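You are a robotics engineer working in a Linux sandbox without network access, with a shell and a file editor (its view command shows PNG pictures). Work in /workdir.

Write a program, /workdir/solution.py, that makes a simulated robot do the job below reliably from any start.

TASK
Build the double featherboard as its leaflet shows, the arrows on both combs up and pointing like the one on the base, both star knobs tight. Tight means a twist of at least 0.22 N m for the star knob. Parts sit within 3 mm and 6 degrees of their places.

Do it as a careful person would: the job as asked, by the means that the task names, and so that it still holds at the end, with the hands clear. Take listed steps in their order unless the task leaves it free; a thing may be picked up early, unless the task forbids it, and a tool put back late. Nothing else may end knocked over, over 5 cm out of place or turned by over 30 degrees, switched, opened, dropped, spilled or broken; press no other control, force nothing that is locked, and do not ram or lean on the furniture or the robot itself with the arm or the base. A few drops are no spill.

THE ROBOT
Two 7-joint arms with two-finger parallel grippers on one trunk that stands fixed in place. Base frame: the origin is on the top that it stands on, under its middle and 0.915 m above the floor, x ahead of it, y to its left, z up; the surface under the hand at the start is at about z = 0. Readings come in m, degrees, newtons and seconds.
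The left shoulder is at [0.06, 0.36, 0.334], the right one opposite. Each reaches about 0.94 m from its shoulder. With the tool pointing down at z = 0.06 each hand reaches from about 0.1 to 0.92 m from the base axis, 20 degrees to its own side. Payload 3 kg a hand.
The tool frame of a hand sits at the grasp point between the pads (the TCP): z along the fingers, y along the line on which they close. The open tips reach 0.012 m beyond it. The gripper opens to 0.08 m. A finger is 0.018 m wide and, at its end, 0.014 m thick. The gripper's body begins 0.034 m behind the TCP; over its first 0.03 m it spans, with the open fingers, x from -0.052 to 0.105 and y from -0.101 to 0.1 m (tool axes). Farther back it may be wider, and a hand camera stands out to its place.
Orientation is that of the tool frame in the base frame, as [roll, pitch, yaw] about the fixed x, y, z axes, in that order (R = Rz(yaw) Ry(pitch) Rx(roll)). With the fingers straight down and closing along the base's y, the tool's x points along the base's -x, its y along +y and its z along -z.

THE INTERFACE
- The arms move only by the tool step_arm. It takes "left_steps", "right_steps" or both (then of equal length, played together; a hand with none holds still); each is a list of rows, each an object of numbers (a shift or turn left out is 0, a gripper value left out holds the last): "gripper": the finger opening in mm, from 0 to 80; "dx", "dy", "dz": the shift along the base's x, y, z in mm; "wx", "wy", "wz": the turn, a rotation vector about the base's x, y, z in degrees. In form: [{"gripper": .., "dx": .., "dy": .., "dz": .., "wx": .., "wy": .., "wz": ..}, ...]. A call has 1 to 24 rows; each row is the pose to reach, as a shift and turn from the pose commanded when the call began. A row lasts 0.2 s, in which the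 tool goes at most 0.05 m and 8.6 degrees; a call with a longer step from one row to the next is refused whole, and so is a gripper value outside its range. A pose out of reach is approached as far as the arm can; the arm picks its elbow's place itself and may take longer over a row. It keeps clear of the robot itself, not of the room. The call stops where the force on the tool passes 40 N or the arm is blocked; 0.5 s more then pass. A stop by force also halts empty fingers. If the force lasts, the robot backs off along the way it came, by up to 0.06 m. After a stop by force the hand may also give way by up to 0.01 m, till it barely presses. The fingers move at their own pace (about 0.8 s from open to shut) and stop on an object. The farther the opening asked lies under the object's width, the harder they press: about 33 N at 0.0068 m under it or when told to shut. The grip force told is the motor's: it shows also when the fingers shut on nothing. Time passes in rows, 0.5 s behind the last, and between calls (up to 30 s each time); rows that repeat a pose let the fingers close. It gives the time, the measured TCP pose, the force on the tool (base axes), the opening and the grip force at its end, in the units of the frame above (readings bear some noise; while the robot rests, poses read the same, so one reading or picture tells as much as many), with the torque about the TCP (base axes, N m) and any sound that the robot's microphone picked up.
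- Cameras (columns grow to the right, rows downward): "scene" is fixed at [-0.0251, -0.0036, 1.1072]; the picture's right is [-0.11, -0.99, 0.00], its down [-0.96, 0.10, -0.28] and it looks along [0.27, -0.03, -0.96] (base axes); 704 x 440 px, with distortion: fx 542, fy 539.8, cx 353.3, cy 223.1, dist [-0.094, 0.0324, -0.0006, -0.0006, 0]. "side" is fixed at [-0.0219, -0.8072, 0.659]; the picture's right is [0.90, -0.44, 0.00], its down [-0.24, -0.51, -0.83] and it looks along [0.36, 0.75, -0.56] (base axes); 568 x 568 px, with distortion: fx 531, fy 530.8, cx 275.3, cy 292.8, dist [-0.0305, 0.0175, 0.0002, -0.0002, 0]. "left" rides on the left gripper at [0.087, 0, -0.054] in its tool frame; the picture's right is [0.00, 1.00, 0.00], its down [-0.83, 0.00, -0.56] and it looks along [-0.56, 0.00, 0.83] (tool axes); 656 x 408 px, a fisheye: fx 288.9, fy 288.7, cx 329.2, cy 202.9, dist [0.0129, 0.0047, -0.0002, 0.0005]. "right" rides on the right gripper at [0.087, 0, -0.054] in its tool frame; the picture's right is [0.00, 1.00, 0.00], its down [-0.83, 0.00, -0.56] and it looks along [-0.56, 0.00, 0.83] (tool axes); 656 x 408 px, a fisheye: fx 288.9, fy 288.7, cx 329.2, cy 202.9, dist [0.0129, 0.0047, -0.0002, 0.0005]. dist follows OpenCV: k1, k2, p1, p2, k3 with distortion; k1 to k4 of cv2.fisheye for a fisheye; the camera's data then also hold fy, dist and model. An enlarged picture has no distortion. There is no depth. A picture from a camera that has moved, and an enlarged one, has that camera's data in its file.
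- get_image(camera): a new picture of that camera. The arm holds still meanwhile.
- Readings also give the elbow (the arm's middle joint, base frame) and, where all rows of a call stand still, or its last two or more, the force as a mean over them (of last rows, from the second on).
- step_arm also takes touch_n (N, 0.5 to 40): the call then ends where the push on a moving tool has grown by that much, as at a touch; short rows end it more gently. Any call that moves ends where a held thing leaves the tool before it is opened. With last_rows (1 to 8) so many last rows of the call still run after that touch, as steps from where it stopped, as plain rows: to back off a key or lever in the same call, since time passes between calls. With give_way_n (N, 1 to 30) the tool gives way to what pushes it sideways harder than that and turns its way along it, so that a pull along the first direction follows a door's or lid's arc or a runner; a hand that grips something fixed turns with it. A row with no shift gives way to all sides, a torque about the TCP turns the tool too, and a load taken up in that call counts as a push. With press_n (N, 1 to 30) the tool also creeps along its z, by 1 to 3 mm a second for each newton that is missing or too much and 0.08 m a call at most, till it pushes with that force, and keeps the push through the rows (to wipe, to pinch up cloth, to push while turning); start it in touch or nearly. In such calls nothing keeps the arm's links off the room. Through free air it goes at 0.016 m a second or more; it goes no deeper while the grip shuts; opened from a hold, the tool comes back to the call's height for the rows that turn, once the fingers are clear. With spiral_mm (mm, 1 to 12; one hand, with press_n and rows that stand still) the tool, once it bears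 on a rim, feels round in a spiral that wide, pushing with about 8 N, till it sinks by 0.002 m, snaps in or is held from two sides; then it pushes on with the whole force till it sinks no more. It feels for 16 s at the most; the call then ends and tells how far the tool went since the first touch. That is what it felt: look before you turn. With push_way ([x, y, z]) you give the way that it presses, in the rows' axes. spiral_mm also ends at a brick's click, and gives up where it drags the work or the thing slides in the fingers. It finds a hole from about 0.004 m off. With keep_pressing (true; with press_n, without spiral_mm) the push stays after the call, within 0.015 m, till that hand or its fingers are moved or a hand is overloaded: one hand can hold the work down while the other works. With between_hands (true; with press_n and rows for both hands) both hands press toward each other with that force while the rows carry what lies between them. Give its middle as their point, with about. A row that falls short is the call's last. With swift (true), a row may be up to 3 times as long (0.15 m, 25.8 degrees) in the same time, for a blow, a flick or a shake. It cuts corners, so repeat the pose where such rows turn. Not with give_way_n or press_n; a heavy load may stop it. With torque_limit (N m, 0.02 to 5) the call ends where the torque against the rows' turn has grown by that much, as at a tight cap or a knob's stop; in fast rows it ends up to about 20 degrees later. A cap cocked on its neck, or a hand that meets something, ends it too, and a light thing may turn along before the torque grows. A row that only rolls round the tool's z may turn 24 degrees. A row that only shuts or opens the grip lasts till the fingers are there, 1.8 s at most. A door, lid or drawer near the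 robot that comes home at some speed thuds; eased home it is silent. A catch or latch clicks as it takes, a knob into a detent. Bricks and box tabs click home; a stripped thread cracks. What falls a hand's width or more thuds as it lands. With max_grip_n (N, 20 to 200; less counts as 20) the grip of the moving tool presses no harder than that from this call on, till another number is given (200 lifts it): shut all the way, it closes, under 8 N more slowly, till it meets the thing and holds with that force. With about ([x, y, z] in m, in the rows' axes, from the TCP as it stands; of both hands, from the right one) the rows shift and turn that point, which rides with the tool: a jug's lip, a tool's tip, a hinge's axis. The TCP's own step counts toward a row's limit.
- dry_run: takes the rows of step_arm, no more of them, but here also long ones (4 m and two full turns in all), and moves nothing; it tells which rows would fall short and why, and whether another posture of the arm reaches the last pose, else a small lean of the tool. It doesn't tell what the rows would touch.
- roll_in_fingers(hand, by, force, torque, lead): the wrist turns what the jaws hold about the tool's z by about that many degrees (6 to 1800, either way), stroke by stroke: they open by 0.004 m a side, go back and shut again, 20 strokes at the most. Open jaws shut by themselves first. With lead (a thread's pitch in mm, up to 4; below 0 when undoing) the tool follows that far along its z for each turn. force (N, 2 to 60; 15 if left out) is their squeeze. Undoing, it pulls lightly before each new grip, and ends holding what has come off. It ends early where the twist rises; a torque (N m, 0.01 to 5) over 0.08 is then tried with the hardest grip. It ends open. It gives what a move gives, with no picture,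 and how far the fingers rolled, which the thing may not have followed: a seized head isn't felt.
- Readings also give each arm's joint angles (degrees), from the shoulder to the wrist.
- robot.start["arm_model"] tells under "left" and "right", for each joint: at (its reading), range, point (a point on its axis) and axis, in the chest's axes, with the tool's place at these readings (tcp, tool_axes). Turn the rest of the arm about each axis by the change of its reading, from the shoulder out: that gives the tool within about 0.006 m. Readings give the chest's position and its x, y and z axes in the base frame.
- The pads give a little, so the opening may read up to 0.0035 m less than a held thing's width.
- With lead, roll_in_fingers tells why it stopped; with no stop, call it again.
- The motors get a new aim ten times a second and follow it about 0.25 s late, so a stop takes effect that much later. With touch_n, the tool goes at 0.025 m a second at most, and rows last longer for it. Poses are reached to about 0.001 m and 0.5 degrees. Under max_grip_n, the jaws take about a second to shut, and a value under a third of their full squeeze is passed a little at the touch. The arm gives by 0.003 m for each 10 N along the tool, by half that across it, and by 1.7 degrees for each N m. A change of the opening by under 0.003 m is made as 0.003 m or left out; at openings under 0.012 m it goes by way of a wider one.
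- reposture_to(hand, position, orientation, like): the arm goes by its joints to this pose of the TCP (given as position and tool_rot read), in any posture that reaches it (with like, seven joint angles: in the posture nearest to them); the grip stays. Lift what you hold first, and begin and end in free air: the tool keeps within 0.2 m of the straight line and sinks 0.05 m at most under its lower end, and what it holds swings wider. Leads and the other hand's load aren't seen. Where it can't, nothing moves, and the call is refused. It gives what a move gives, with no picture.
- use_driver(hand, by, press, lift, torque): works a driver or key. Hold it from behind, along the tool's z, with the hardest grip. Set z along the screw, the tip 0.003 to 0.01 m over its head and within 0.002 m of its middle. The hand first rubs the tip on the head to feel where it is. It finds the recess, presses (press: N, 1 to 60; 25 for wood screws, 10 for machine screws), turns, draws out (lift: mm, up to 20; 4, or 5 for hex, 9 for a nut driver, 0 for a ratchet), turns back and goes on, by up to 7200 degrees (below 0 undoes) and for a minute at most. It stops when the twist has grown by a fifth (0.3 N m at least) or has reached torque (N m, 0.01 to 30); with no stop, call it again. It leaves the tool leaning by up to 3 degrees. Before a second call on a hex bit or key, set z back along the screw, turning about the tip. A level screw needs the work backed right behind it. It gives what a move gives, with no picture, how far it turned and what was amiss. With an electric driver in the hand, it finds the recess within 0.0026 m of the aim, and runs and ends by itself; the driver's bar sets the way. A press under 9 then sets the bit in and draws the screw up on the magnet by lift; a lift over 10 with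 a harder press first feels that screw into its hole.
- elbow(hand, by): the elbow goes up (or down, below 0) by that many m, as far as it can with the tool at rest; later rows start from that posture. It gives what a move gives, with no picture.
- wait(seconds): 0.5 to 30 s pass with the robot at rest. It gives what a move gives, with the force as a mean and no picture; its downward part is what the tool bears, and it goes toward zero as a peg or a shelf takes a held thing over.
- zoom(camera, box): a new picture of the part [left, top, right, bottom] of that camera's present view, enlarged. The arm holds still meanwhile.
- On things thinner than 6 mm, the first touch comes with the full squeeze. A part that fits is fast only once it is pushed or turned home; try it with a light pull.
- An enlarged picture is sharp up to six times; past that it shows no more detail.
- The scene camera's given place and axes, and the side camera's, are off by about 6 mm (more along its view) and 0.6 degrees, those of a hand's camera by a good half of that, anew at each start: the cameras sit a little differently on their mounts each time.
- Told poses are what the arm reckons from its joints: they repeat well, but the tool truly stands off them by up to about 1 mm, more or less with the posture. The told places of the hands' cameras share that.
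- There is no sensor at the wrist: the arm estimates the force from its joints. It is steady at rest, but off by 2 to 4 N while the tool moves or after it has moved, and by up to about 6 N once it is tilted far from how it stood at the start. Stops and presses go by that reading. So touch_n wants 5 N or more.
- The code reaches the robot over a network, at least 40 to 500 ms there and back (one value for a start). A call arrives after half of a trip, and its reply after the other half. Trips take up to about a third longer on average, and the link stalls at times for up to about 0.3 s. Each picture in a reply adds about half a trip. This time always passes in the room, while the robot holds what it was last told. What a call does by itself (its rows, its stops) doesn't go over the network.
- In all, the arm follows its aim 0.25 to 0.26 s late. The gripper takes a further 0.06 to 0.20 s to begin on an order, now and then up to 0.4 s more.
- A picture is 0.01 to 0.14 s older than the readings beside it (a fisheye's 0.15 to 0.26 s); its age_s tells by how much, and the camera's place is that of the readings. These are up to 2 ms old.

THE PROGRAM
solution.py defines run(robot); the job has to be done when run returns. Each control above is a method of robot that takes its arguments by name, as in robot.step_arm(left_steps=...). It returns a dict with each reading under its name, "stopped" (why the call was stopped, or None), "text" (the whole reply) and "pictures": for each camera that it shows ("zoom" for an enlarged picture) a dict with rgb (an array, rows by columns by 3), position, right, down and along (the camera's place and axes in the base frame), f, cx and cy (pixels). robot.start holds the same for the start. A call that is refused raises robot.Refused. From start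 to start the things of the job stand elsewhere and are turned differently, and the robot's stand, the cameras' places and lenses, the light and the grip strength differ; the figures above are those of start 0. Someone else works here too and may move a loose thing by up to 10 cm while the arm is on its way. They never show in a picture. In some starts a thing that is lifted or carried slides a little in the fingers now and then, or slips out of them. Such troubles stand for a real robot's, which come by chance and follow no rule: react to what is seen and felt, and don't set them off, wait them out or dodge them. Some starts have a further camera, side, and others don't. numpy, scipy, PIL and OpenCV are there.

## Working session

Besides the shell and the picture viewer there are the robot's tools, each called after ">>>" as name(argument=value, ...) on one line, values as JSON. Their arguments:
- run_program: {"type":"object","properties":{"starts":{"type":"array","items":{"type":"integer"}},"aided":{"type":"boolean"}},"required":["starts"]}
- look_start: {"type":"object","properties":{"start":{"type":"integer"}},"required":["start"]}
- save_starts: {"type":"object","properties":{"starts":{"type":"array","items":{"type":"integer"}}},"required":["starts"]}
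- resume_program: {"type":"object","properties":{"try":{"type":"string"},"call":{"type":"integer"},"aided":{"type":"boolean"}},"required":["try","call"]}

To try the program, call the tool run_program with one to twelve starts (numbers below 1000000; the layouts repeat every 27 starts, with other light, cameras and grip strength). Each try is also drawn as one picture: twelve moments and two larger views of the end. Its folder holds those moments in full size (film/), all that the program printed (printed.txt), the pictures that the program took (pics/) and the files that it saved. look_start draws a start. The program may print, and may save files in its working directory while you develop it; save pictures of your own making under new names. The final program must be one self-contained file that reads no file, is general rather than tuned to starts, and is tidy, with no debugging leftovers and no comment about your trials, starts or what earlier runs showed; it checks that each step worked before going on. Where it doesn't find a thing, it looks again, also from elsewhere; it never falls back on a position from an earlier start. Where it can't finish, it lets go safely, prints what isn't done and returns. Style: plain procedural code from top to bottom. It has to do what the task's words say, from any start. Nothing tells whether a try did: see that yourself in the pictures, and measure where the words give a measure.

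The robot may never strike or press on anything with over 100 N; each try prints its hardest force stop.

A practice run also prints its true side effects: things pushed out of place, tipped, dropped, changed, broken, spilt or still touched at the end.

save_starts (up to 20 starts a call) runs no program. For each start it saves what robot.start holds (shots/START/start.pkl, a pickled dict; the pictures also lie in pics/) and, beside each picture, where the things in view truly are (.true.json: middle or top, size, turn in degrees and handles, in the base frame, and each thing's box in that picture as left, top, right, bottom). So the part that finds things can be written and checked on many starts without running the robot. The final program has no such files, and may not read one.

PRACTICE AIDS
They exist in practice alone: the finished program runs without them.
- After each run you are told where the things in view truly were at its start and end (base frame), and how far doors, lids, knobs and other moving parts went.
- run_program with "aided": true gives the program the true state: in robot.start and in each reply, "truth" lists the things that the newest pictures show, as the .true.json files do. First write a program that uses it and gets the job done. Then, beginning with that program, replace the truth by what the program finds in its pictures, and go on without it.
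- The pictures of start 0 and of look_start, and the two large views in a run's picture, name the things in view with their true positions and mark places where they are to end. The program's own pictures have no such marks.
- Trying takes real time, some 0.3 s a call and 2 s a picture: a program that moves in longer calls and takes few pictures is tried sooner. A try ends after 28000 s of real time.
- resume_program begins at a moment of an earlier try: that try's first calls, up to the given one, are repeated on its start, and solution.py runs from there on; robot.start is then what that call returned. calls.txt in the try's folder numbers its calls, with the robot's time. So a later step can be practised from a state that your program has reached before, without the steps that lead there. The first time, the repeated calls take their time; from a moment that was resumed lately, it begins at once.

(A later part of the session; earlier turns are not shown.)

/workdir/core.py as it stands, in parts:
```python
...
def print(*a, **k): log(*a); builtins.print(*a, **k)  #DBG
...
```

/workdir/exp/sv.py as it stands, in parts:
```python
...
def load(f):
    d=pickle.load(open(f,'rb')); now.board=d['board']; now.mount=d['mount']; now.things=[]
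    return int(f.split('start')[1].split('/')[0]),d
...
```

```bash
cd /workdir && cat src/c_shapes.py | head -150; cat exp/p1.sh
```

```text
# ---------------------------------------------------------------- the parts
# A shape is a table of edge points: place, direction, the normals of the two faces that meet
# there, and whether the edge is sharp (a smooth one shows only on the outline). Sizes in mm.

def edge_rows(a, b, normal_1, normal_2, sharp, spacing):
    count = max(1, round(np.linalg.norm(b - a) / spacing))
    places = a + (b - a) * ((np.arange(count) + 0.5) / count)[:, None]
    return np.c_[places / 1000, np.tile(np.r_[unit(b - a), normal_1, normal_2, sharp], (count, 1))]


def loft(rings, spacing, sharp_rings=None):
    """Edges of a solid given by anticlockwise polygons (z, corners), from the bottom up."""
    rings = [np.c_[corners, np.full(len(corners), z)] for z, corners in rings]
    sides = [unit(np.cross(np.roll(low, -1, 0) - low, high - low)) for low, high in zip(rings, rings[1:])]
    faces = [np.tile(-UP, (len(rings[0]), 1))] + sides + [np.tile(UP, (len(rings[0]), 1))]
    rows = []
    for k, ring in enumerate(rings):
        for i in range(len(ring)):
            sharp = sharp_rings is None or k in sharp_rings
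            rows.append(edge_rows(ring[i], ring[(i + 1) % len(ring)], faces[k][i], faces[k + 1][i], sharp, spacing))
            if k < len(sides):
                corner = sides[k][i - 1] @ sides[k][i] < 0.6
                rows.append(edge_rows(ring[i], rings[k + 1][i], sides[k][i - 1], sides[k][i], corner, spacing))
    return np.vstack(rows)


def marking(corners, z, facing, spacing):
    """Edges of a figure on a flat face: a printed arrow, or the rim of a hole."""
    ring = np.c_[corners, np.full(len(corners), z)]
    pairs = zip(ring, np.roll(ring, -1, 0))
    return np.vstack([edge_rows(a, b, facing * UP, facing * UP, True, spacing) for a, b in pairs])


def circle(radius, count=48, lobes=0.0, y=0.0):
    a = 2 * np.pi * np.arange(count) / count
    return (radius + lobes * np.cos(6 * a))[:, None] * np.c_[np.cos(a), np.sin(a)] + [0, y]


def rectangle(x0, x1, y0, y1):
    return np.array([[x0, y0], [x1, y0], [x1, y1], [x0, y1]], float)


def arrow(x, length, head=17.5, width=7.0, shaft=2.0):
    tail, neck = length / 2, head - length / 2
    corners = [[-shaft, tail], [-shaft, neck], [-width, neck], [0, -tail], [width, neck], [shaft, neck], [shaft, tail]]
    return np.array(corners) + [x, 0]


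def mm_block(x0, x1, y0, y1, z0, z1):
    low, high = np.array([x0, y0, z0]) / 1000, np.array([x1, y1, z1]) / 1000
    return block((low + high) / 2, high - low)


def shape(edges, middle, slabs=(), rounds=(), blocks=None, balls=()):
    """Slabs and rounds (y, radius, lobes, z0, z1) hide edges; the arms avoid the blocks; balls cover it when held."""
    edges, middle = np.vstack(edges), np.array(middle) / 1000
    return Record(edges=edges, middle=middle, radius=np.linalg.norm(edges[:, :3] - middle, axis=1).max(),
                  slabs=slabs, rounds=np.array(rounds, float) / 1000, blocks=blocks or slabs,
                  balls=np.array(balls, float) / 1000)


# In m: where the studs stand and end, and how thick the parts are.
STUD_Y, STUD_TOP = 0.045, 0.079
PLATE, COMB, SPACER, WASHER = 0.016, 0.014, 0.020, 0.002
BASE_ARROW = marking(arrow(-43.1, 46.3, 17.7, 7.15, 2.05), 16, 1, 1.5)


def base_shape():
    """Its origin lies on the board midway between the studs; its arrow points along -y."""
    edges = [loft([(0, rectangle(-60, 14, -84.3, 84.3)), (15, rectangle(-60, 14, -84.3, 84.3)),
                   (16, rectangle(-59, 13, -83.3, 83.3))], 3, sharp_rings=[]), BASE_ARROW]
    edges += [loft([(16, circle(3.95, 24, y=y)), (76.9, circle(3.95, 24, y=y)), (78.8, circle(2.5, 24, y=y))], 2, [])
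              for y in (-45, 45)]
    plate = mm_block(-60, 14, -84.3, 84.3, 0, 16)
    return shape(edges, [-23, 0, 16], [plate], [[y, 4, 0, 0, 78] for y in (-45, 45)],
                 [plate] + [mm_block(-4, 4, y - 4, y + 4, 0, 79) for y in (-45, 45)])


def comb_shape():
    """Its origin lies on the plain face midway between the slots; feathers along +x, arrow along -y."""
    outline = np.array([[-13.5, -75], [13.5, -75], [13.5, -61.5], [42.5, -76.5], [42.5, 60], [13.5, 75], [-13.5, 75]])
    edges = [loft([(0, outline), (14, outline)], 3)]
    edges += [marking(rectangle(-8, 8, y - 4.6, y + 4.6), z, facing, 1.5)
              for y in (-45, 45) for z, facing in ((0, -1), (14, 1))]
    edges.append(marking(arrow(0.4, 46.2), 14, 1, 1.5))
    balls = [[x, y, 7, 9] for x in (-5, 14.5, 34) for y in np.linspace(-68, 68, 7)]
    return shape(edges, [14.5, 0, 7], [mm_block(-13.5, 13.5, -75, 75, 0, 14), mm_block(13.5, 42.5, -62, 60, 0, 14)],
                 blocks=[mm_block(-13.5, 42.5, -76.5, 75, 0, 14)], balls=balls)


def ring_shape(radius, bore, height):
    edges = [loft([(0, circle(radius)), (height, circle(radius))], 1.5),
             marking(circle(bore, 24), 0, -1, 1.5), marking(circle(bore, 24), height, 1, 1.5)]
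    return shape(edges, [0, 0, height / 2], rounds=[[0, radius, 0, 0, height]],
                 blocks=[mm_block(-radius, radius, -radius, radius, 0, height)], balls=[[0, 0, height / 2, radius]])


def knob_shape():
    """Its origin lies at the mouth of its thread; one lobe points along +x."""
    rim, inset = circle(17.9, 72, 2.15), circle(16.0, 72, 2.1)
    edges = [loft([(12, inset), (13.2, rim), (21.9, rim), (24, inset)], 1.5, [0, 3]),
             loft([(0, circle(9.6)), (12, circle(9.6))], 1.5, [0]), marking(circle(4.0, 24), 0, -1, 1.5)]
    return shape(edges, [0, 0, 12], rounds=[[0, 9.6, 0, 0, 12], [0, 17.6, 2.15, 13, 23]],
                 blocks=[mm_block(-19, 19, -19, 19, 0, 24)], balls=[[0, 0, 15, 19]])


def board_shape():
    outline = rectangle(-155, 155, -380, 380)
    return shape([loft([(0, outline), (12, outline)], 5)], [0, 0, 12], [mm_block(-155, 155, -380, 380, 0, 12)])


def pads_shape():
    """The edges of the dark finger pads, fully open, as the hand's camera sees them. Its origin is the TCP."""
    lines = np.array([[[8.7, 42, 10.7], [8.7, 48.5, 10.7]], [[8.7, 49.8, 9], [8.7, 49.9, -3]],
                      [[7, 48.7, -4.7], [-6.5, 48.7, -4.7]], [[-8.6, 48, -4.7], [-8.6, 42, -4.7]]])
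    facing = unit([1, 0, -1])
    edges = [edge_rows(a * [1, s, 1], b * [1, s, 1], facing, facing, True, 0.6) for a, b in lines for s in (-1, 1)]
    return shape(edges, [0, 0, 0])


SHAPES = {"base": base_shape(), "comb": comb_shape(), "spacer": ring_shape(11, 4.5, 20),
          "washer": ring_shape(12, 4.4, 2), "knob": knob_shape(), "board": board_shape(), "pads": pads_shape()}

export OMP_NUM_THREADS=1 OPENBLAS_NUM_THREADS=1
python3 p1.py 0 > p1a.txt & python3 p1.py 1 > p1b.txt; wait
cat p1a.txt p1b.txt | sort -n | python3 -c "
import sys,re
for l in sys.stdin:
    h,*r=l.strip().split(' ',2); parts=r[1].split(' | ')
    s=' | '.join(re.sub(r' [\d.]+s$','',p) for p in parts if 'FAIL' in p or not re.match(r'.:.f l(\d|10|11) g\d\d? c(-?\d\d?|[123]\d\d) ',p) and not re.match(r'c:.h l\d+ g\d\d? ',p))
    if s: print(h,r[0],s)"
```

```bash
cd /workdir && f=$(ls shots/*/pics/*right*.true.json | head -1); head -c 900 $f; echo; python3 - <<'EOF'
import json,glob,collections,numpy as np
seen=collections.defaultdict(list)
for d in sorted(glob.glob('shots/*')):
    items={}
    for f in glob.glob(d+'/pics/*.true.json'):
        j=json.load(open(f))
        for t in (j if isinstance(j,list) else j.get('things',j)):
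            items[t['name']]=t
    if 'blue kit board' not in items: continue
    g=lambda t: np.array(t.get('middle') or t.get('top') or t.get('center') or t.get('position'))
    b=g(items['blue kit board'])
    for n,t in items.items():
        try: seen[n].append(str(((g(t)-[b[0],b[1],0]).round(3).tolist(),t.get('size'),t.get('turn'))))
        except Exception as e: pass
    seen['B'].append(str(b))
for n,v in seen.items():
    c=collections.Counter(v); print(n,len(v),c.most_common(8 if n=='B' else 1))
EOF
```

```text
{"time_s": 0.0, "things": [{"name": "maple featherboard comb", "centre": [0.285, 0.234, 0.027], "size": [0.152, 0.056, 0.014], "yaw": -90.0, "tilt": 0, "foot_top_z": [0.02, 0.034], "box": [623, 34, 650, 78]}, {"name": "aluminium spacer", "centre": [0.45, -0.34, 0.022], "size": [0.022, 0.022, 0.02], "yaw": -113.0, "tilt": 0, "foot_top_z": [0.012, 0.032], "box": [386, 91, 405, 110]}, {"name": "brass washer", "centre": [0.27, -0.235, 0.021], "size": [0.024, 0.024, 0.002], "yaw": 180.0, "tilt": 0, "foot_top_z": [0.02, 0.022], "box": [465, -25, 487, -4]}, {"name": "maple featherboard comb", "centre": [0.415, 0.234, 0.027], "size": [0.152, 0.056, 0.014], "yaw": -90.0, "tilt": 180, "foot_top_z": [0.02, 0.034], "box": [613, 100, 662, 143]}, {"name": "aluminium spacer", "centre": [0.311, -0.369, 0.022], "size": [0.022, 0.022, 0.02], "yaw": -108.0, "tilt": 0, "foot_top_z": [0.012, 0.032], "box": [
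maple featherboard comb 0 []
aluminium spacer 0 []
brass washer 0 []
star knob 0 []
trivet leaflet 0 []
fixings box latch 0 []
ear defenders 0 []
featherboard leaflet 0 []
steel bench weight 0 []
dowel box lid 0 []
blue kit board 0 []
featherboard base 0 []
B 25 [('None', 25)]
hinge 0 []
dowel box 0 []
```

```bash
cd /workdir && python3 - <<'EOF'
import json,glob,collections,numpy as np
seen=collections.defaultdict(list)
for d in sorted(glob.glob('shots/*')):
    items={}
    for f in glob.glob(d+'/pics/*.true.json'):
        for t in json.load(open(f))['things']: items[t['name']]=t
    if 'blue kit board' not in items: continue
    b=np.array(items['blue kit board']['centre'])
    for n,t in items.items():
        seen[n].append(str(((np.array(t['centre'])-[b[0],b[1],0]).round(3).tolist(),t.get('size'),t.get('yaw'),t.get('foot_top_z'))))
    seen['B'].append(str(b))
for n,v in seen.items():
    c=collections.Counter(v); print(n,len(v),c.most_common(8 if n=='B' else 1))
EOF
cat exp/p1.py
```

```text
maple featherboard comb 25 [('([0.055, 0.234, 0.027], [0.152, 0.056, 0.014], -90.0, [0.02, 0.034])', 25)]
aluminium spacer 25 [('([-0.146, -0.171, 0.022], [0.022, 0.022, 0.02], -31.0, [0.012, 0.032])', 2)]
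brass washer 25 [('([0.0, -0.235, 0.021], [0.024, 0.024, 0.002], 180.0, [0.02, 0.022])', 19)]
star knob 25 [('([-0.07, -0.374, 0.024], [0.036, 0.039, 0.024], 62.0, [0.012, 0.036])', 2)]
trivet leaflet 25 [('([0.271, -0.2, 0.133], [0.42, 0.193, 0.265], -90.0, [0.0, 0.265])', 25)]
fixings box latch 16 [('([0.104, -0.691, 0.141], None, None, None)', 16)]
ear defenders 23 [('([0.22, -0.516, 0.041], [0.126, 0.191, 0.082], -90.0, [0.0, 0.082])', 23)]
featherboard leaflet 25 [('([0.271, 0.24, 0.133], [0.42, 0.193, 0.265], -90.0, [0.0, 0.265])', 9)]
steel bench weight 9 [('([-0.04, -0.641, 0.101], [0.084, 0.084, 0.054], -90.0, [0.074, 0.128])', 9)]
dowel box lid 7 [('([-0.04, -0.641, 0.068], [0.174, 0.124, 0.013], -96.0, [0.061, 0.074])', 7)]
blue kit board 25 [('([0.0, 0.0, 0.01], [0.76, 0.31, 0.02], -90.0, [0.0, 0.02])', 25)]
featherboard base 20 [('([-0.073, 0.0, 0.051], [0.17, 0.074, 0.079], -90.0, [0.012, 0.091])', 20)]
B 25 [('[0.36 0.   0.01]', 8), ('[0.31 0.1  0.01]', 5), ('[0.36 0.1  0.01]', 4), ('[0.36 0.05 0.01]', 3), ('[0.31 0.   0.01]', 2), ('[0.36 0.15 0.01]', 1), ('[ 0.31 -0.05  0.01]', 1), ('[0.31 0.05 0.01]', 1)]
hinge 1 [('([0.17, -0.745, 0.093], [0.034, 0.076, 0.007], -90.0, [0.089, 0.096])', 1)]
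dowel box 3 [('([-0.04, -0.641, 0.03], [0.17, 0.12, 0.061], -96.0, [0.0, 0.061])', 3)]
import sys; sys.path.insert(0,'/workdir')
from core import *
import core
from lib import *
import time
np.set_printoptions(precision=3,suppress=True,linewidth=160)
def world(i):
    st=load_start(i); now.reply=st; now.random=np.random.default_rng(0); now.held=dict.fromkeys(HANDS); now.fitted={}; now.misses=[]; now.failed_grasps=[]; now.things=[]; now.seat={h:pose([0.087,0,-0.054]) for h in HANDS}
    b=true_board(i); now.board=pose([b[0],b[1],0]); add_thing('base',pose([b[0]-0.05,b[1],0.012]),1)
    add_thing('comb',pose([b[0]-0.075-0.0145,b[1]+0.234,0.02]),1); add_thing('comb',pose([b[0]+0.055+0.0145,b[1]+0.234,0.034],turn([0,1,0],180)),1)
    for p in true_parts(i):
        k=p['kind']
        if k in SMALL:
            t=p['tilt'] if p['tilt']>8 else 0
            if t in (0,180): R=turn(UP,p['yaw']+90)@turn([0,1,0],t)
            else: R=turn(UP,p['yaw']+(0 if k=='spacer' else KY))@turn([0,1,0],t)@turn(UP,30)
            z=0.02 if k=='washer' else (0.012 if p['centre'][2]>0.02 else 0)
            add_thing(k,lay(k,R,np.r_[p['centre'][:2],z]),1)
KY=90
if __name__=='__main__':
  for i in range(int(sys.argv[1]),27,2):
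    world(i); out=[]; t0=time.time()
    for n,place in enumerate(PLACES):
        for rnd in range(4):
            th=lying(place.kind)[0]; t=time.time()
            try: pl=plan_picking(th,place)
            except Trouble as e: out.append('FAIL '+str(e)); forget(th); break
            lean=angle(pl.at[:3,2],-UP)
            out.append(f"{place.kind[0]}:{pl.hand[0]}{pl.sequel.__name__[5]} l{lean:.0f} g{pl.grip.cost:.0f} c{pl.cost:.0f} {time.time()-t:.1f}s")
            forget(th)
            if pl.sequel is plan_setting_down:
                for rest in RESTS[th.kind]:
                    sd=plan_setting_down(pl.hand,pl.grip,rest,pl.posture)
                    if sd: break
                R=right_way_up(th.kind,sd.T)[:3,:3]
                if rest==0: R=upright(R)
                add_thing(th.kind,lay(th.kind,R,np.r_[middle_of(th.kind,sd.T)[:2],0.012]),2)
            else: break
        now.fitted[place.name]=Record(kind=place.kind,spot=place.spot,T=pose(place.spot))
    print(i,round(time.time()-t0),' | '.join(out),flush=True)
```

```bash
cd /workdir; ls; wc -l src/*; cat build.py; ls runs | tail -15
```

```text
__pycache__
brief.py
build.py
core.py
dev.py
dims.py
dims2.py
dims3.py
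exp
fit0.pkl
fit1.pkl
grid.py
kin.py
lib.py
log.txt
mont.py
pics
runs
shots
solution.py
src
src_v0
src_v1
src_v2
src_v3
src_v4
src_v5
src_v6
src_v7
start0
story.sh
viz
   131 src/a_head.py
    15 src/a_zdbg.py
   405 src/b_arm.py
   124 src/c_shapes.py
   247 src/d_see.py
    50 src/e_room.py
    60 src/f_look.py
   328 src/g_find.py
   324 src/h_plan.py
   194 src/i_hand.py
   303 src/j_fit.py
   217 src/k_run.py
  2398 total
import glob,sys
def build(extra='',out='/workdir/solution.py',final=False):
    s=''.join(open(f).read() for f in sorted(glob.glob('/workdir/src/[a-y]_*.py')))
    if final: s=''.join(l for l in s.splitlines(True) if '#DBG' not in l)
    s=s.rstrip('\n')+'\n'
    open(out,'w').write(s+('\n\n'+extra if extra else ''))
if __name__=='__main__':
    if sys.argv[1:]==['final']: build(final=True)
    else: build(open(sys.argv[1]).read() if len(sys.argv)>1 else '')
    build('','/workdir/core.py')
044_start182
044_start186
045_start186
046_start188
046_start189
046_start190
046_start191
046_start192
046_start193
046_start194
046_start195
046_start196
046_start197
046_start198
046_start199
```

```bash
cd /workdir; cat src/a_head.py src/a_zdbg.py src/b_arm.py
```

```text
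"""Builds the double featherboard: comb, two spacers, comb, two washers, two star knobs."""
import itertools
from types import SimpleNamespace as Record

import cv2
import numpy as np
from scipy import ndimage
from scipy.spatial.transform import Rotation

HANDS = ("left", "right")
UP = np.array([0.0, 0.0, 1.0])

# What the program knows at the moment: the robot, its last reply and the things it has seen.
now = Record()


class Trouble(Exception):
    """A step did not go as planned."""


class Refusal(Trouble):
    """The robot did not take a call."""


class NoRoom(Trouble):
    """No hand can get its fingers round a part."""


class DeadEnd(Exception):
    """The job cannot be finished."""


def best_of(options):
    """Of tuples that begin with a merit, the one with the highest."""
    return max(options, key=lambda option: option[0])


def best_first(options):
    return sorted(options, key=lambda option: -option[0])


def cheapest_first(options):
    return sorted(options, key=lambda option: option[0])


def cheapest(plans):
    return min(plans, key=lambda plan: plan.cost, default=None)


# ---------------------------------------------------------------- geometry

def turn(axis, degrees):
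    return Rotation.from_rotvec(unit(axis) * np.radians(degrees)).as_matrix()


def unit(v):
    v = np.asarray(v, float)
    return v / np.maximum(np.linalg.norm(v, axis=-1, keepdims=True), 1e-12)


def pose(position=(0, 0, 0), axes=np.eye(3)):
    T = np.eye(4)
    T[:3, :3], T[:3, 3] = axes, position
    return T


def inverse(T):
    return pose(-T[:3, :3].T @ T[:3, 3], T[:3, :3].T)


def apply(T, points):
    return np.asarray(points, float) @ T[:3, :3].T + T[:3, 3]


def shifted(T, by):
    return pose(T[:3, 3] + by, T[:3, :3])


def nudge(step):
    """The pose for a small step: three shifts, then a rotation vector in radians."""
    return pose(step[:3], Rotation.from_rotvec(step[3:]).as_matrix())


def apart(a, b):
    return np.linalg.norm(a - b)


def angle(a, b):
    return np.degrees(np.arccos(np.clip(unit(a) @ unit(b), -1, 1)))


def heading(v):
    return np.degrees(np.arctan2(v[1], v[0]))


def turn_between(a, b):
    """By how many degrees two poses are turned against each other."""
    return np.degrees(Rotation.from_matrix(a[:3, :3] @ b[:3, :3].T).magnitude())


def is_close(a, b):
    return apart(a[:3, 3], b[:3, 3]) < 0.03 and turn_between(a, b) < 32


def swing(a, b):
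    """The shortest turn that takes direction a to b."""
    return turn(np.cross(a, b) + [1e-9, 0, 0], angle(a, b))


def upright(axes):
    return swing(axes[:, 2], UP) @ axes


def tool_axes(yaw, lean=0.0):
    """Fingers down. At yaw 0 the camera is on the robot's side; a lean above 0 lowers it."""
    return turn(UP, yaw) @ np.diag([-1.0, 1.0, -1.0]) @ turn([0, 1, 0], -lean)


def block(centre, size, axes=np.eye(3)):
    return pose(centre, axes), np.asarray(size, float) / 2


def distance_to_blocks(points, blocks):
    """For each point, its distance to the nearest block (below 0 inside one)."""
    least = np.full(points.shape[:-1], 9.0)
    for T, half in blocks:
        d = np.abs((points - T[:3, 3]) @ T[:3, :3]) - half
        outside = np.sqrt((np.maximum(d, 0) ** 2).sum(-1))
        least = np.minimum(least, outside + np.minimum(d.max(-1), 0))
    return least

import sys, time, pickle  #DBG
np.set_printoptions(precision=4, suppress=True, linewidth=200)  #DBG
import builtins  #DBG
def log(*a):  #DBG
    with open('log.txt', 'a') as f: builtins.print(*a, file=f)  #DBG
def print(*a, **k): log(*a); builtins.print(*a, **k)  #DBG
def dbg(*a):  #DBG
    log(f"[{now.reply['time_s']:.0f}]", *[np.round(x, 4 if np.abs(x).max() < 0.7 and x.size == 3 and False else (1 if np.abs(x).max() > 0.7 else 4)) if isinstance(x, np.ndarray) else x for x in a])  #DBG
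def draw(view, items, name):  #DBG
    now.drawn = getattr(now, 'drawn', 0) + 1  #DBG
    im = np.clip(255 * (view.image / np.percentile(view.image, 99.5)) ** 0.8, 0, 255).astype(np.uint8)[:, :, ::-1].copy()  #DBG
    for kind, T, others in items:  #DBG
        for u in visible_edges(view, kind, T, others)[1]: cv2.circle(im, tuple(u.round().astype(int)), 1, (0, 0, 255), -1)  #DBG
    cv2.imwrite(f"v{now.drawn:03d}_{now.reply['time_s']:.0f}_{name}.jpg", im)  #DBG
    pickle.dump(dict(picture=view.picture, items=items, mount=now.mount, board=now.board, things=now.things, fitted=now.fitted, held=now.held, colour=now.board_colour, reply={k: v for k, v in now.reply.items() if k != 'pictures'}, centre=on_plane(view, [view.half, view.half], middle_of(items[0][0], items[0][1]), view.T[:3, 2]), reach=view.half * view.grain, grain=view.grain), open(f"v{now.drawn:03d}_{now.reply['time_s']:.0f}_{name}.pkl", 'wb'))  #DBG

# ---------------------------------------------------------------- the arms

SHOULDER = {"left": np.array([0.06, 0.36, 0.334]), "right": np.array([0.06, -0.36, 0.334])}
MIRROR = {"left": -1.0, "right": 1.0}
JOINT_LOW = np.array([-164.0, -99, -164, 6, -164, -33, -209])
JOINT_HIGH = np.array([164.0, 99, 164, 174, 164, 179, 119])
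JOINT_WEIGHT = np.array([1.0, 1.0, 0.8, 1.0, 0.7, 0.7, 0.3])
UPPER_ARM = np.array([0.0825, 0, 0.316])
FOREARM = np.array([-0.0825, 0, 0.384])
WRIST = np.array([-0.088, 0, 0.207])
FINGERTIP, WIDEST = 0.012, 0.08

# Balls that cover the links: frame, x, y, z, radius. The first six stay near the shoulder.
LINK_BALLS = np.array(
    [[0, 0, y, 0, 0.07] for y in (-0.065, 0.065)]
    + [[1, 0, 0, z, 0.07] for z in (0.06, 0.13, 0.2)] + [[1, 0.03, 0, 0.26, 0.075]]
    + [[2, 0, y, 0, 0.068] for y in (-0.055, 0.055)]
    + [[2, -0.05, 0, 0.05, 0.08], [2, -0.0825, 0, 0.11, 0.07], [2, -0.0825, 0, 0.17, 0.07]]
    + [[3, 0, y, z, 0.055] for y in (-0.06, 0.06) for z in (-0.15, -0.075, 0)]
    + [[4, 0, 0, 0, 0.06], [4, -0.045, 0, 0, 0.06], [4, -0.088, 0, -0.025, 0.058], [4, -0.088, 0, 0.03, 0.058]])
PALM = np.array([[0, 0, -0.125, 0.048]])


def hand_balls(opening):
    """Balls that cover the gripper, in the tool frame: x, y, z, radius."""
    balls = [[0, 0, -0.125, 0.048], [0.05, 0, -0.085, 0.012], [-0.041, 0, -0.072, 0.017]]
    balls += [[0.092, y, -0.066, 0.017] for y in (-0.007, 0.007)]
    balls += [[x, y, -0.05, 0.005] for x in (-0.048, -0.035) for y in (-0.012, 0, 0.012)]
    balls += [[x, y, -0.125, 0.024] for x in (-0.02, 0.02) for y in (-0.068, 0.068)]
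    balls += [[0, y, z, r] for y in (-0.072, -0.036, 0, 0.036, 0.072) for z, r in ((-0.085, 0.03), (-0.06, 0.027))]
    balls += [[x, y, -0.043, 0.009] for x in (-0.011, 0.011) for y in np.linspace(-0.092, 0.092, 11)]
    for side in (-1, 1):
        balls += [[x, side * (opening / 2 + y), z, 0.003] for x in (-0.006, 0.006)
                  for y in (0.003, 0.011) for z in (-0.003, FINGERTIP - 0.003)]
        balls += [[0, side * (opening / 2 + 0.013), -0.012, 0.009], [0, side * (opening / 2 + 0.018), -0.026, 0.011]]
    return np.array(balls)


def about_z(a):
    c, s, o = np.cos(a), np.sin(a), np.zeros_like(a)
    return np.stack([c, -s, o, s, c, o, o, o, o + 1], -1).reshape(-1, 3, 3)


def about_y(a):
    c, s, o = np.cos(a), np.sin(a), np.zeros_like(a)
    return np.stack([c, o, s, o, o + 1, o, -s, o, c], -1).reshape(-1, 3, 3)


def link_frames(hand, postures):
    """Origins and axes of shoulder, upper arm, elbow, forearm, wrist and tool for each posture."""
    q, m = np.radians(np.atleast_2d(postures)), MIRROR[hand]
    R0 = about_z(m * q[:, 0])
    R1 = R0 @ about_y(q[:, 1]) @ about_z(m * q[:, 2])
    R2 = R1 @ about_y(q[:, 3])
    R3 = R2 @ about_z(m * q[:, 4])
    R4 = R3 @ about_y(q[:, 5])
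    R5 = R4 @ about_z(m * q[:, 6])
    shoulder = np.tile(SHOULDER[hand], (len(q), 1))
    elbow = shoulder + R1 @ UPPER_ARM
    wrist = elbow + R2 @ FOREARM
    return (np.stack([shoulder, shoulder, elbow, wrist, wrist, wrist + R4 @ WRIST], 1),
            np.stack([R0, R1, R2, R3, R4, R5], 1))


def tool_at(hand, posture):
    origins, axes = link_frames(hand, posture)
    return pose(origins[0, 5], axes[0, 5])


def postures_for(hand, T, margin=3.0, step=1.5):
    """All postures that put the tool at T, solved in closed form for each angle of the last joint."""
    m = MIRROR[hand]
    q7 = np.radians(np.arange(JOINT_LOW[6], JOINT_HIGH[6], step))
    R4 = T[:3, :3] @ about_z(-m * q7)
    reach = T[:3, 3] - R4 @ WRIST - SHOULDER[hand]
    a, b = np.linalg.norm(UPPER_ARM), np.linalg.norm(FOREARM)
    bend = ((reach ** 2).sum(1) - a * a - b * b) / (2 * a * b)
    q4 = np.arccos(np.clip(bend, -1, 1)) + np.arcsin(UPPER_ARM[0] / a) - np.arcsin(FOREARM[0] / b)
    in_forearm = about_y(-q4) @ UPPER_ARM + FOREARM
    in_wrist = np.einsum("nji,nj->ni", R4, reach)
    sine = -in_wrist[:, 1] / in_forearm[:, 0]
    ok = (np.abs(bend) < 0.97) & (np.abs(sine) < 1)
    q7, q4, in_forearm, in_wrist, sine, R4 = (v[ok] for v in (q7, q4, in_forearm, in_wrist, sine, R4))
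    found = []
    for q5 in (np.arcsin(sine), np.pi - np.arcsin(sine)):
        q6 = np.arctan2(np.cos(q5) * in_forearm[:, 0], in_forearm[:, 2]) - np.arctan2(in_wrist[:, 0], in_wrist[:, 2])
        R1 = R4 @ about_y(-q6) @ about_z(-q5) @ about_y(-q4)
        for s in (1, -1):
            q1 = np.arctan2(s * R1[:, 1, 2], s * R1[:, 0, 2])
            q2 = s * np.arccos(np.clip(R1[:, 2, 2], -1, 1))
            q3 = np.arctan2(s * R1[:, 2, 1], -s * R1[:, 2, 0])
            found.append(np.stack([m * q1, q2, m * q3, q4, m * q5, q6, q7], 1))
    middle = (JOINT_LOW + JOINT_HIGH) / 2
    q = (np.degrees(np.concatenate(found)) - middle + 180) % 360 - 180 + middle
    return q[((q > JOINT_LOW + margin) & (q < JOINT_HIGH - margin)).all(1)]


def arm_balls(hand, postures, tool_balls):
    """Centres (posture, ball, xyz) and radii of the balls on the links, then of those on the tool."""
    origins, axes = link_frames(hand, postures)
    balls = np.vstack([LINK_BALLS, np.c_[np.full(len(tool_balls), 5), tool_balls]])
    frame = balls[:, 0].astype(int)
    return origins[:, frame] + np.einsum("nbij,bj->nbi", axes[:, frame], balls[:, 1:4]), balls[:, 4]


def other(hand):
    return HANDS[1 - HANDS.index(hand)]


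def column_gap(hand, points):
    """Distance from points to the space round an arm's column that the robot does not go into."""
    aside = np.linalg.norm(points[..., :2] - SHOULDER[hand][:2], axis=-1)
    radius = np.interp(points[..., 2], [0.14, 0.25], [0.104, 0.112])
    return np.hypot(aside, np.maximum(points[..., 2] - 0.35, 0)) - radius


def ball_gaps(centres, their_centres, their_radii):
    """For each centre, its distance to the nearest of those balls."""
    square = (centres ** 2).sum(-1)[..., None] + (their_centres ** 2).sum(-1) - 2 * centres @ their_centres.T
    return (np.sqrt(np.maximum(square, 0)) - their_radii).min(-1)


def arm_cover(hand, posture):
    """Centres and radii of the balls that cover an arm in that posture, with its hand as it is."""
    centres, radii = arm_balls(hand, posture, tool_cover(hand))
    return centres[0], radii


def arm_clearance(hand, postures, tool_balls, blocks, other_arm=None):
    """For each posture, the room that its links and that its tool have, as two arrays."""
    centres, radii = arm_balls(hand, postures, tool_balls)
    gap = np.minimum(distance_to_blocks(centres, blocks), column_gap(other(hand), centres))
    n = len(LINK_BALLS)
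    gap[:, 11:] = np.minimum(gap[:, 11:], column_gap(hand, centres[:, 11:]))
    if other_arm is not None:
        gap = np.minimum(gap, ball_gaps(centres, *other_arm) - 0.025)
    own = np.linalg.norm(centres[:, n:, None] - centres[:, None, :6], axis=-1) - radii[:6]
    gap[:, n:] = np.minimum(gap[:, n:], own.min(-1))
    gap -= radii
    return gap[:, :n].min(1), gap[:, n:].min(1)


def tool_clearance(poses, tool_balls, blocks):
    """For each pose, the room that the tool has there."""
    centres = np.array([apply(T, tool_balls[:, :3]) for T in poses])
    gap = np.minimum(distance_to_blocks(centres, blocks), np.minimum(*(column_gap(hand, centres) for hand in HANDS)))
    return (gap - tool_balls[:, 3]).min(1)


def posture_cost(hand, postures):
    """Low for easy postures: the elbow high, the wrist unflipped, the joints far from their limits."""
    slack = np.minimum(postures - JOINT_LOW, JOINT_HIGH - postures)
    elbow = link_frames(hand, postures)[0][:, 2]
    return (4 * np.maximum(0, 15 - slack).sum(1) + 600 * np.maximum(0, 0.58 - elbow[:, 2])
            + 0.25 * np.abs(postures[:, [0, 2, 4]]).sum(1))


def joint_distance(a, b):
    return np.linalg.norm((a - b) * JOINT_WEIGHT, axis=-1)


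def best_posture(hand, stations, blocks, near, other_arm=None):
    """The easiest posture at the first pose from which the arm can go on through the further ones.

    Returns its cost and the posture, or None if there is none.
    """
    chain = [postures_for(hand, stations[0])]
    for T in stations[1:]:
        further = postures_for(hand, T, margin=2.0)
        if not len(further) or not len(chain[0]):
            return None
        jumps = joint_distance(chain[-1][:, None], further[None])
        chain.append(further[jumps.argmin(1)])
        chain = [q[jumps.min(1) < 40] for q in chain]
    if not len(chain[0]):
        return None
    change = joint_distance(chain[0], near)
    cost = np.mean([posture_cost(hand, q) for q in chain], 0)
    cost += 2.0 * change - 70 if is_close(tool_at(hand, near), stations[0]) else 0.4 * change
    order = np.argsort(cost)
    for batch in (order[:24:4], order[24::8]):
        if len(batch):
            links, wrist = arm_clearance(hand, np.concatenate([q[batch] for q in chain]), PALM, blocks, other_arm)
            room = np.minimum(links, wrist + 0.01).reshape(len(chain), -1).min(0)
            total = np.where(room > 0.012, cost[batch] + 2000 * np.maximum(0, 0.04 - room), np.inf)
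            if np.isfinite(total.min()):
                return total.min(), chain[0][batch[total.argmin()]]
    return None


# ---------------------------------------------------------------- moving

def command(name, **arguments):
    """Calls the robot and checks that the hands still have what they held. Returns why it stopped early, or None."""
    try:
        now.reply = getattr(now.robot, name)(**arguments)
    except now.robot.Refused as refusal:
        raise Refusal(f"{name} was refused: {refusal}")
    now.is_still = name == "wait"
    if now.reply['time_s'] > 3000: raise SystemExit('too long')  #DBG
    if now.reply['stopped'] and 'as much as was asked' not in now.reply['stopped']: dbg('STOP', name, now.reply['stopped'][:150])  #DBG
    for hand, grip in now.held.items():
        if grip and opening(hand) < grip.width - 0.007:
            now.held[hand], now.spot = None, apply(tool(hand) @ grip.T, SHAPES[grip.kind].middle)
            raise Trouble(f"a {grip.kind} slipped out of the {hand} hand")
    return now.reply["stopped"]


def play(hand, rows, **options):
    """Plays rows with one hand. Returns why they stopped early, or None."""
    return command("step_arm", **{hand + "_steps": rows}, **options)


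def settle():
    """Lets the arms come to rest: they creep on after a move, and a picture is older than the readings beside it."""
    if not now.is_still:
        was = [tool(hand) for hand in HANDS]  #DBG
        command("wait", seconds=0.5)
        now.crept = getattr(now, 'crept', []) + [max((round(1000 * float(np.linalg.norm(tool(hand)[:3, 3] - T[:3, 3])), 1), round(float(turn_between(tool(hand), T)), 1)) for hand, T in zip(HANDS, was))]  #DBG


def joints(hand):
    return np.array(now.reply[hand + "_joint angles"], float)


def tool(hand):
    axes = Rotation.from_euler("xyz", now.reply[hand + "_tool_rot"], degrees=True).as_matrix()
    return pose(now.reply[hand + "_position"], axes)


def opening(hand):
    return now.reply[hand + "_opening"]


def twist(hand):
    return now.reply[hand + "_torque"][2]


def cover_with(grip):
    cover = SHAPES[grip.kind].balls
    return np.vstack([hand_balls(grip.width), np.c_[apply(grip.T, cover[:, :3]), cover[:, 3]]])


def tool_cover(hand):
    """Balls that cover the gripper and what it holds."""
    return cover_with(now.held[hand]) if now.held[hand] else hand_balls(opening(hand))


def leg_is_free(hand, a, b, balls, blocks, other_arm, ends):
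    """Whether the straight way between two postures is clear; near the ends it may be as tight as there."""
    way = np.linspace(a, b, int(joint_distance(a, b) / 2.5) + 3)
    links, tool_gap = arm_clearance(hand, way, balls, blocks, other_arm)
    tcp = link_frames(hand, way)[0][:, 5]
    need_links, need_tool = np.full(len(way), 0.015), np.full(len(way), 0.025)
    for posture, link_room, tool_room in ends:
        away = joint_distance(way, posture)
        need_links = np.minimum(need_links, link_room - 0.003 + 0.0002 * away)
        need_tool = np.minimum(need_tool, tool_room - 0.002 + 0.0004 * away)
    return (links > need_links).all() and (tool_gap > need_tool).all() and tcp[:, 2].max() < 0.62


def raised(hand, posture, by):
    options = postures_for(hand, shifted(tool_at(hand, posture), by))
    return options[[joint_distance(options, posture).argmin()]] if len(options) else np.empty((0, 7))


def plan_way(hand, goal):
    """Postures that lead from the present one to the goal, found by growing a tree from each end."""
    start, around = joints(hand), (tool_cover(hand), obstacles(), arm_cover(other(hand), joints(other(hand))))
    ends = [(q, *(gap[0] for gap in arm_clearance(hand, q, *around))) for q in (start, goal)]
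    if min(ends[1][1:]) < 0.002:
        raise Trouble(f"the {hand} arm has no room where it is to go")

    def free(a, b):
        return leg_is_free(hand, a, b, *around, ends)

    if free(start, goal):
        return [goal]
    trees = [[[start]], [[goal]]]
    tries = [(side, q) for lift in (0.05, 0.1, 0.18) for side, end in enumerate((start, goal))
             for q in raised(hand, end, lift * UP)]
    for k in range(400):
        spread = (12 + k / 8) / JOINT_WEIGHT ** 0.5
        q = start + (goal - start) * now.random.random() + now.random.normal(size=7) * spread
        tries.append((k % 2, np.clip(q, JOINT_LOW + 5, JOINT_HIGH - 5)))
    for side, q in tries:
        if min(gap[0] for gap in arm_clearance(hand, q, *around)) < 0.015:
            continue
        branch = min(trees[side], key=lambda way: joint_distance(way[-1], q))
        if not free(branch[-1], q):
            continue
        trees[side].append(branch + [q])
        for meeting in sorted(trees[1 - side], key=lambda way: joint_distance(way[-1], q))[:3]:
            if free(q, meeting[-1]):
                way = (branch + [q] + meeting[::-1])[::1 - 2 * side]
                short = [0]
                while short[-1] < len(way) - 1:
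                    i = short[-1]
                    short.append(next(j for j in range(len(way) - 1, i, -1) if j == i + 1 or free(way[i], way[j])))
                return [way[i] for i in short[1:]]
    raise Trouble(f"the {hand} arm finds no clear way")


def split_leg(hand, a, b):
    """Cuts a leg into pieces in which the tool stays near the straight line and hardly sinks."""
    tcp = link_frames(hand, np.linspace(a, b, 11))[0][:, 5]
    stray = np.linalg.norm(tcp - np.linspace(tcp[0], tcp[-1], 11), axis=1).max()
    sink = min(tcp[0, 2], tcp[-1, 2]) - tcp[:, 2].min()
    if stray < 0.1 and sink < 0.025:
        return [b]
    return split_leg(hand, a, (a + b) / 2) + split_leg(hand, (a + b) / 2, b)


def reposture(hand, posture):
    """Goes by the joints to a posture; a way that the robot refuses as a whole is taken in halves."""
    T, start = tool_at(hand, posture), joints(hand)
    angles = Rotation.from_matrix(T[:3, :3]).as_euler("xyz", degrees=True)
    try:
        stopped = command("reposture_to", hand=hand, position=T[:3, 3].tolist(), orientation=angles.tolist(),
                          like=posture.tolist())
    except Refusal:
        dbg('refused', hand, start, posture, 'other', joints(other(hand)))  #DBG
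        if joint_distance(start, posture) < 12:
            raise
        reposture(hand, (start + posture) / 2)
        reposture(hand, posture)
    else:
        if stopped:
            raise Trouble(stopped)


def follow_way(hand, posture):
    if joint_distance(joints(hand), posture) > 1:
        for goal in plan_way(hand, posture):
            for q in split_leg(hand, joints(hand), goal):
                reposture(hand, q)


def arms_gap(hand, way, other_posture):
    """How near an arm that goes through these postures comes to the other one."""
    centres, radii = arm_balls(hand, way, tool_cover(hand))
    return (ball_gaps(centres, *arm_cover(other(hand), other_posture)) - radii).min()


def park(hand, others_way=None):
    """Puts the hand high up on its own side, as clear as can be of the postures that the other arm is to go through."""
    blocks, side, options = obstacles(), -MIRROR[hand], []
    other_arm = arm_cover(other(hand), joints(other(hand)))
    way = joints(other(hand)) if others_way is None else others_way
    for z, y, x in itertools.product((0.36, 0.5), (0.42, 0.54, 0.66, 0.33), (0.42, 0.33)):
        T = pose([x, side * y, z], tool_axes(side * 60 * (y > 0.6)))
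        has_room = tool_clearance([T], tool_cover(hand), blocks)[0] > 0.03
        found = has_room and best_posture(hand, [T], blocks, joints(hand), other_arm)
        if found:
            options.append((arms_gap(other(hand), way, found[1]), found[1]))
            if options[-1][0] > 0.08:
                break
    if options:
        follow_way(hand, best_of(options)[1])


def travel(hand, posture):
    """Takes the arm through free air to a posture; the other arm makes room if it holds nothing."""
    way = np.linspace(joints(hand), posture, 12)
    if not now.held[other(hand)] and arms_gap(hand, way, joints(other(hand))) < 0.07:
        park(other(hand), way)
    follow_way(hand, posture)


def slide(hand, T, stride=0.02, rest=0, **options):
    """Moves the tool to T on a straight line. Returns why it stopped early, or None."""
    while True:
        here = tool(hand)
        shift = T[:3, 3] - here[:3, 3]
        spin = Rotation.from_matrix(T[:3, :3] @ here[:3, :3].T).as_rotvec(degrees=True)
        count = int(max(np.linalg.norm(shift) / stride, np.linalg.norm(spin) / 6)) + 1
        steps = [np.r_[1000 * shift, spin] * min(1.0, k / count) for k in range(1, count + rest + 1)][:24]
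        rows = [dict(zip(("dx", "dy", "dz", "wx", "wy", "wz"), step.tolist())) for step in steps]
        stopped = play(hand, rows, **options)
        to_go = apart(tool(hand)[:3, 3], T[:3, 3])
        if stopped or count <= 24 and to_go < 0.005:
            return stopped
        if to_go > max(0.005, np.linalg.norm(shift) - 0.003):
            return "the arm fell short"


def glide(hand, T, **options):
    """Moves the tool to T on a straight line on which nothing should stop it."""
    stopped = slide(hand, T, **options)
    if stopped:
        raise Trouble(stopped)


def roll(hand, degrees):
    """Turns a hand that points down about its own axis, anticlockwise as seen from above."""
    count = int(abs(degrees) / 20) + 1
    stopped = play(hand, [{"wz": float(degrees * k / count)} for k in range(1, count + 1)])
    if stopped:
        raise Trouble(stopped)


def set_grip(hand, width, force=200):
    if width == 0 or abs(min(width, WIDEST) - opening(hand)) > 0.002:
        play(hand, [{"gripper": 1000 * float(min(width, WIDEST))}], max_grip_n=force)
```

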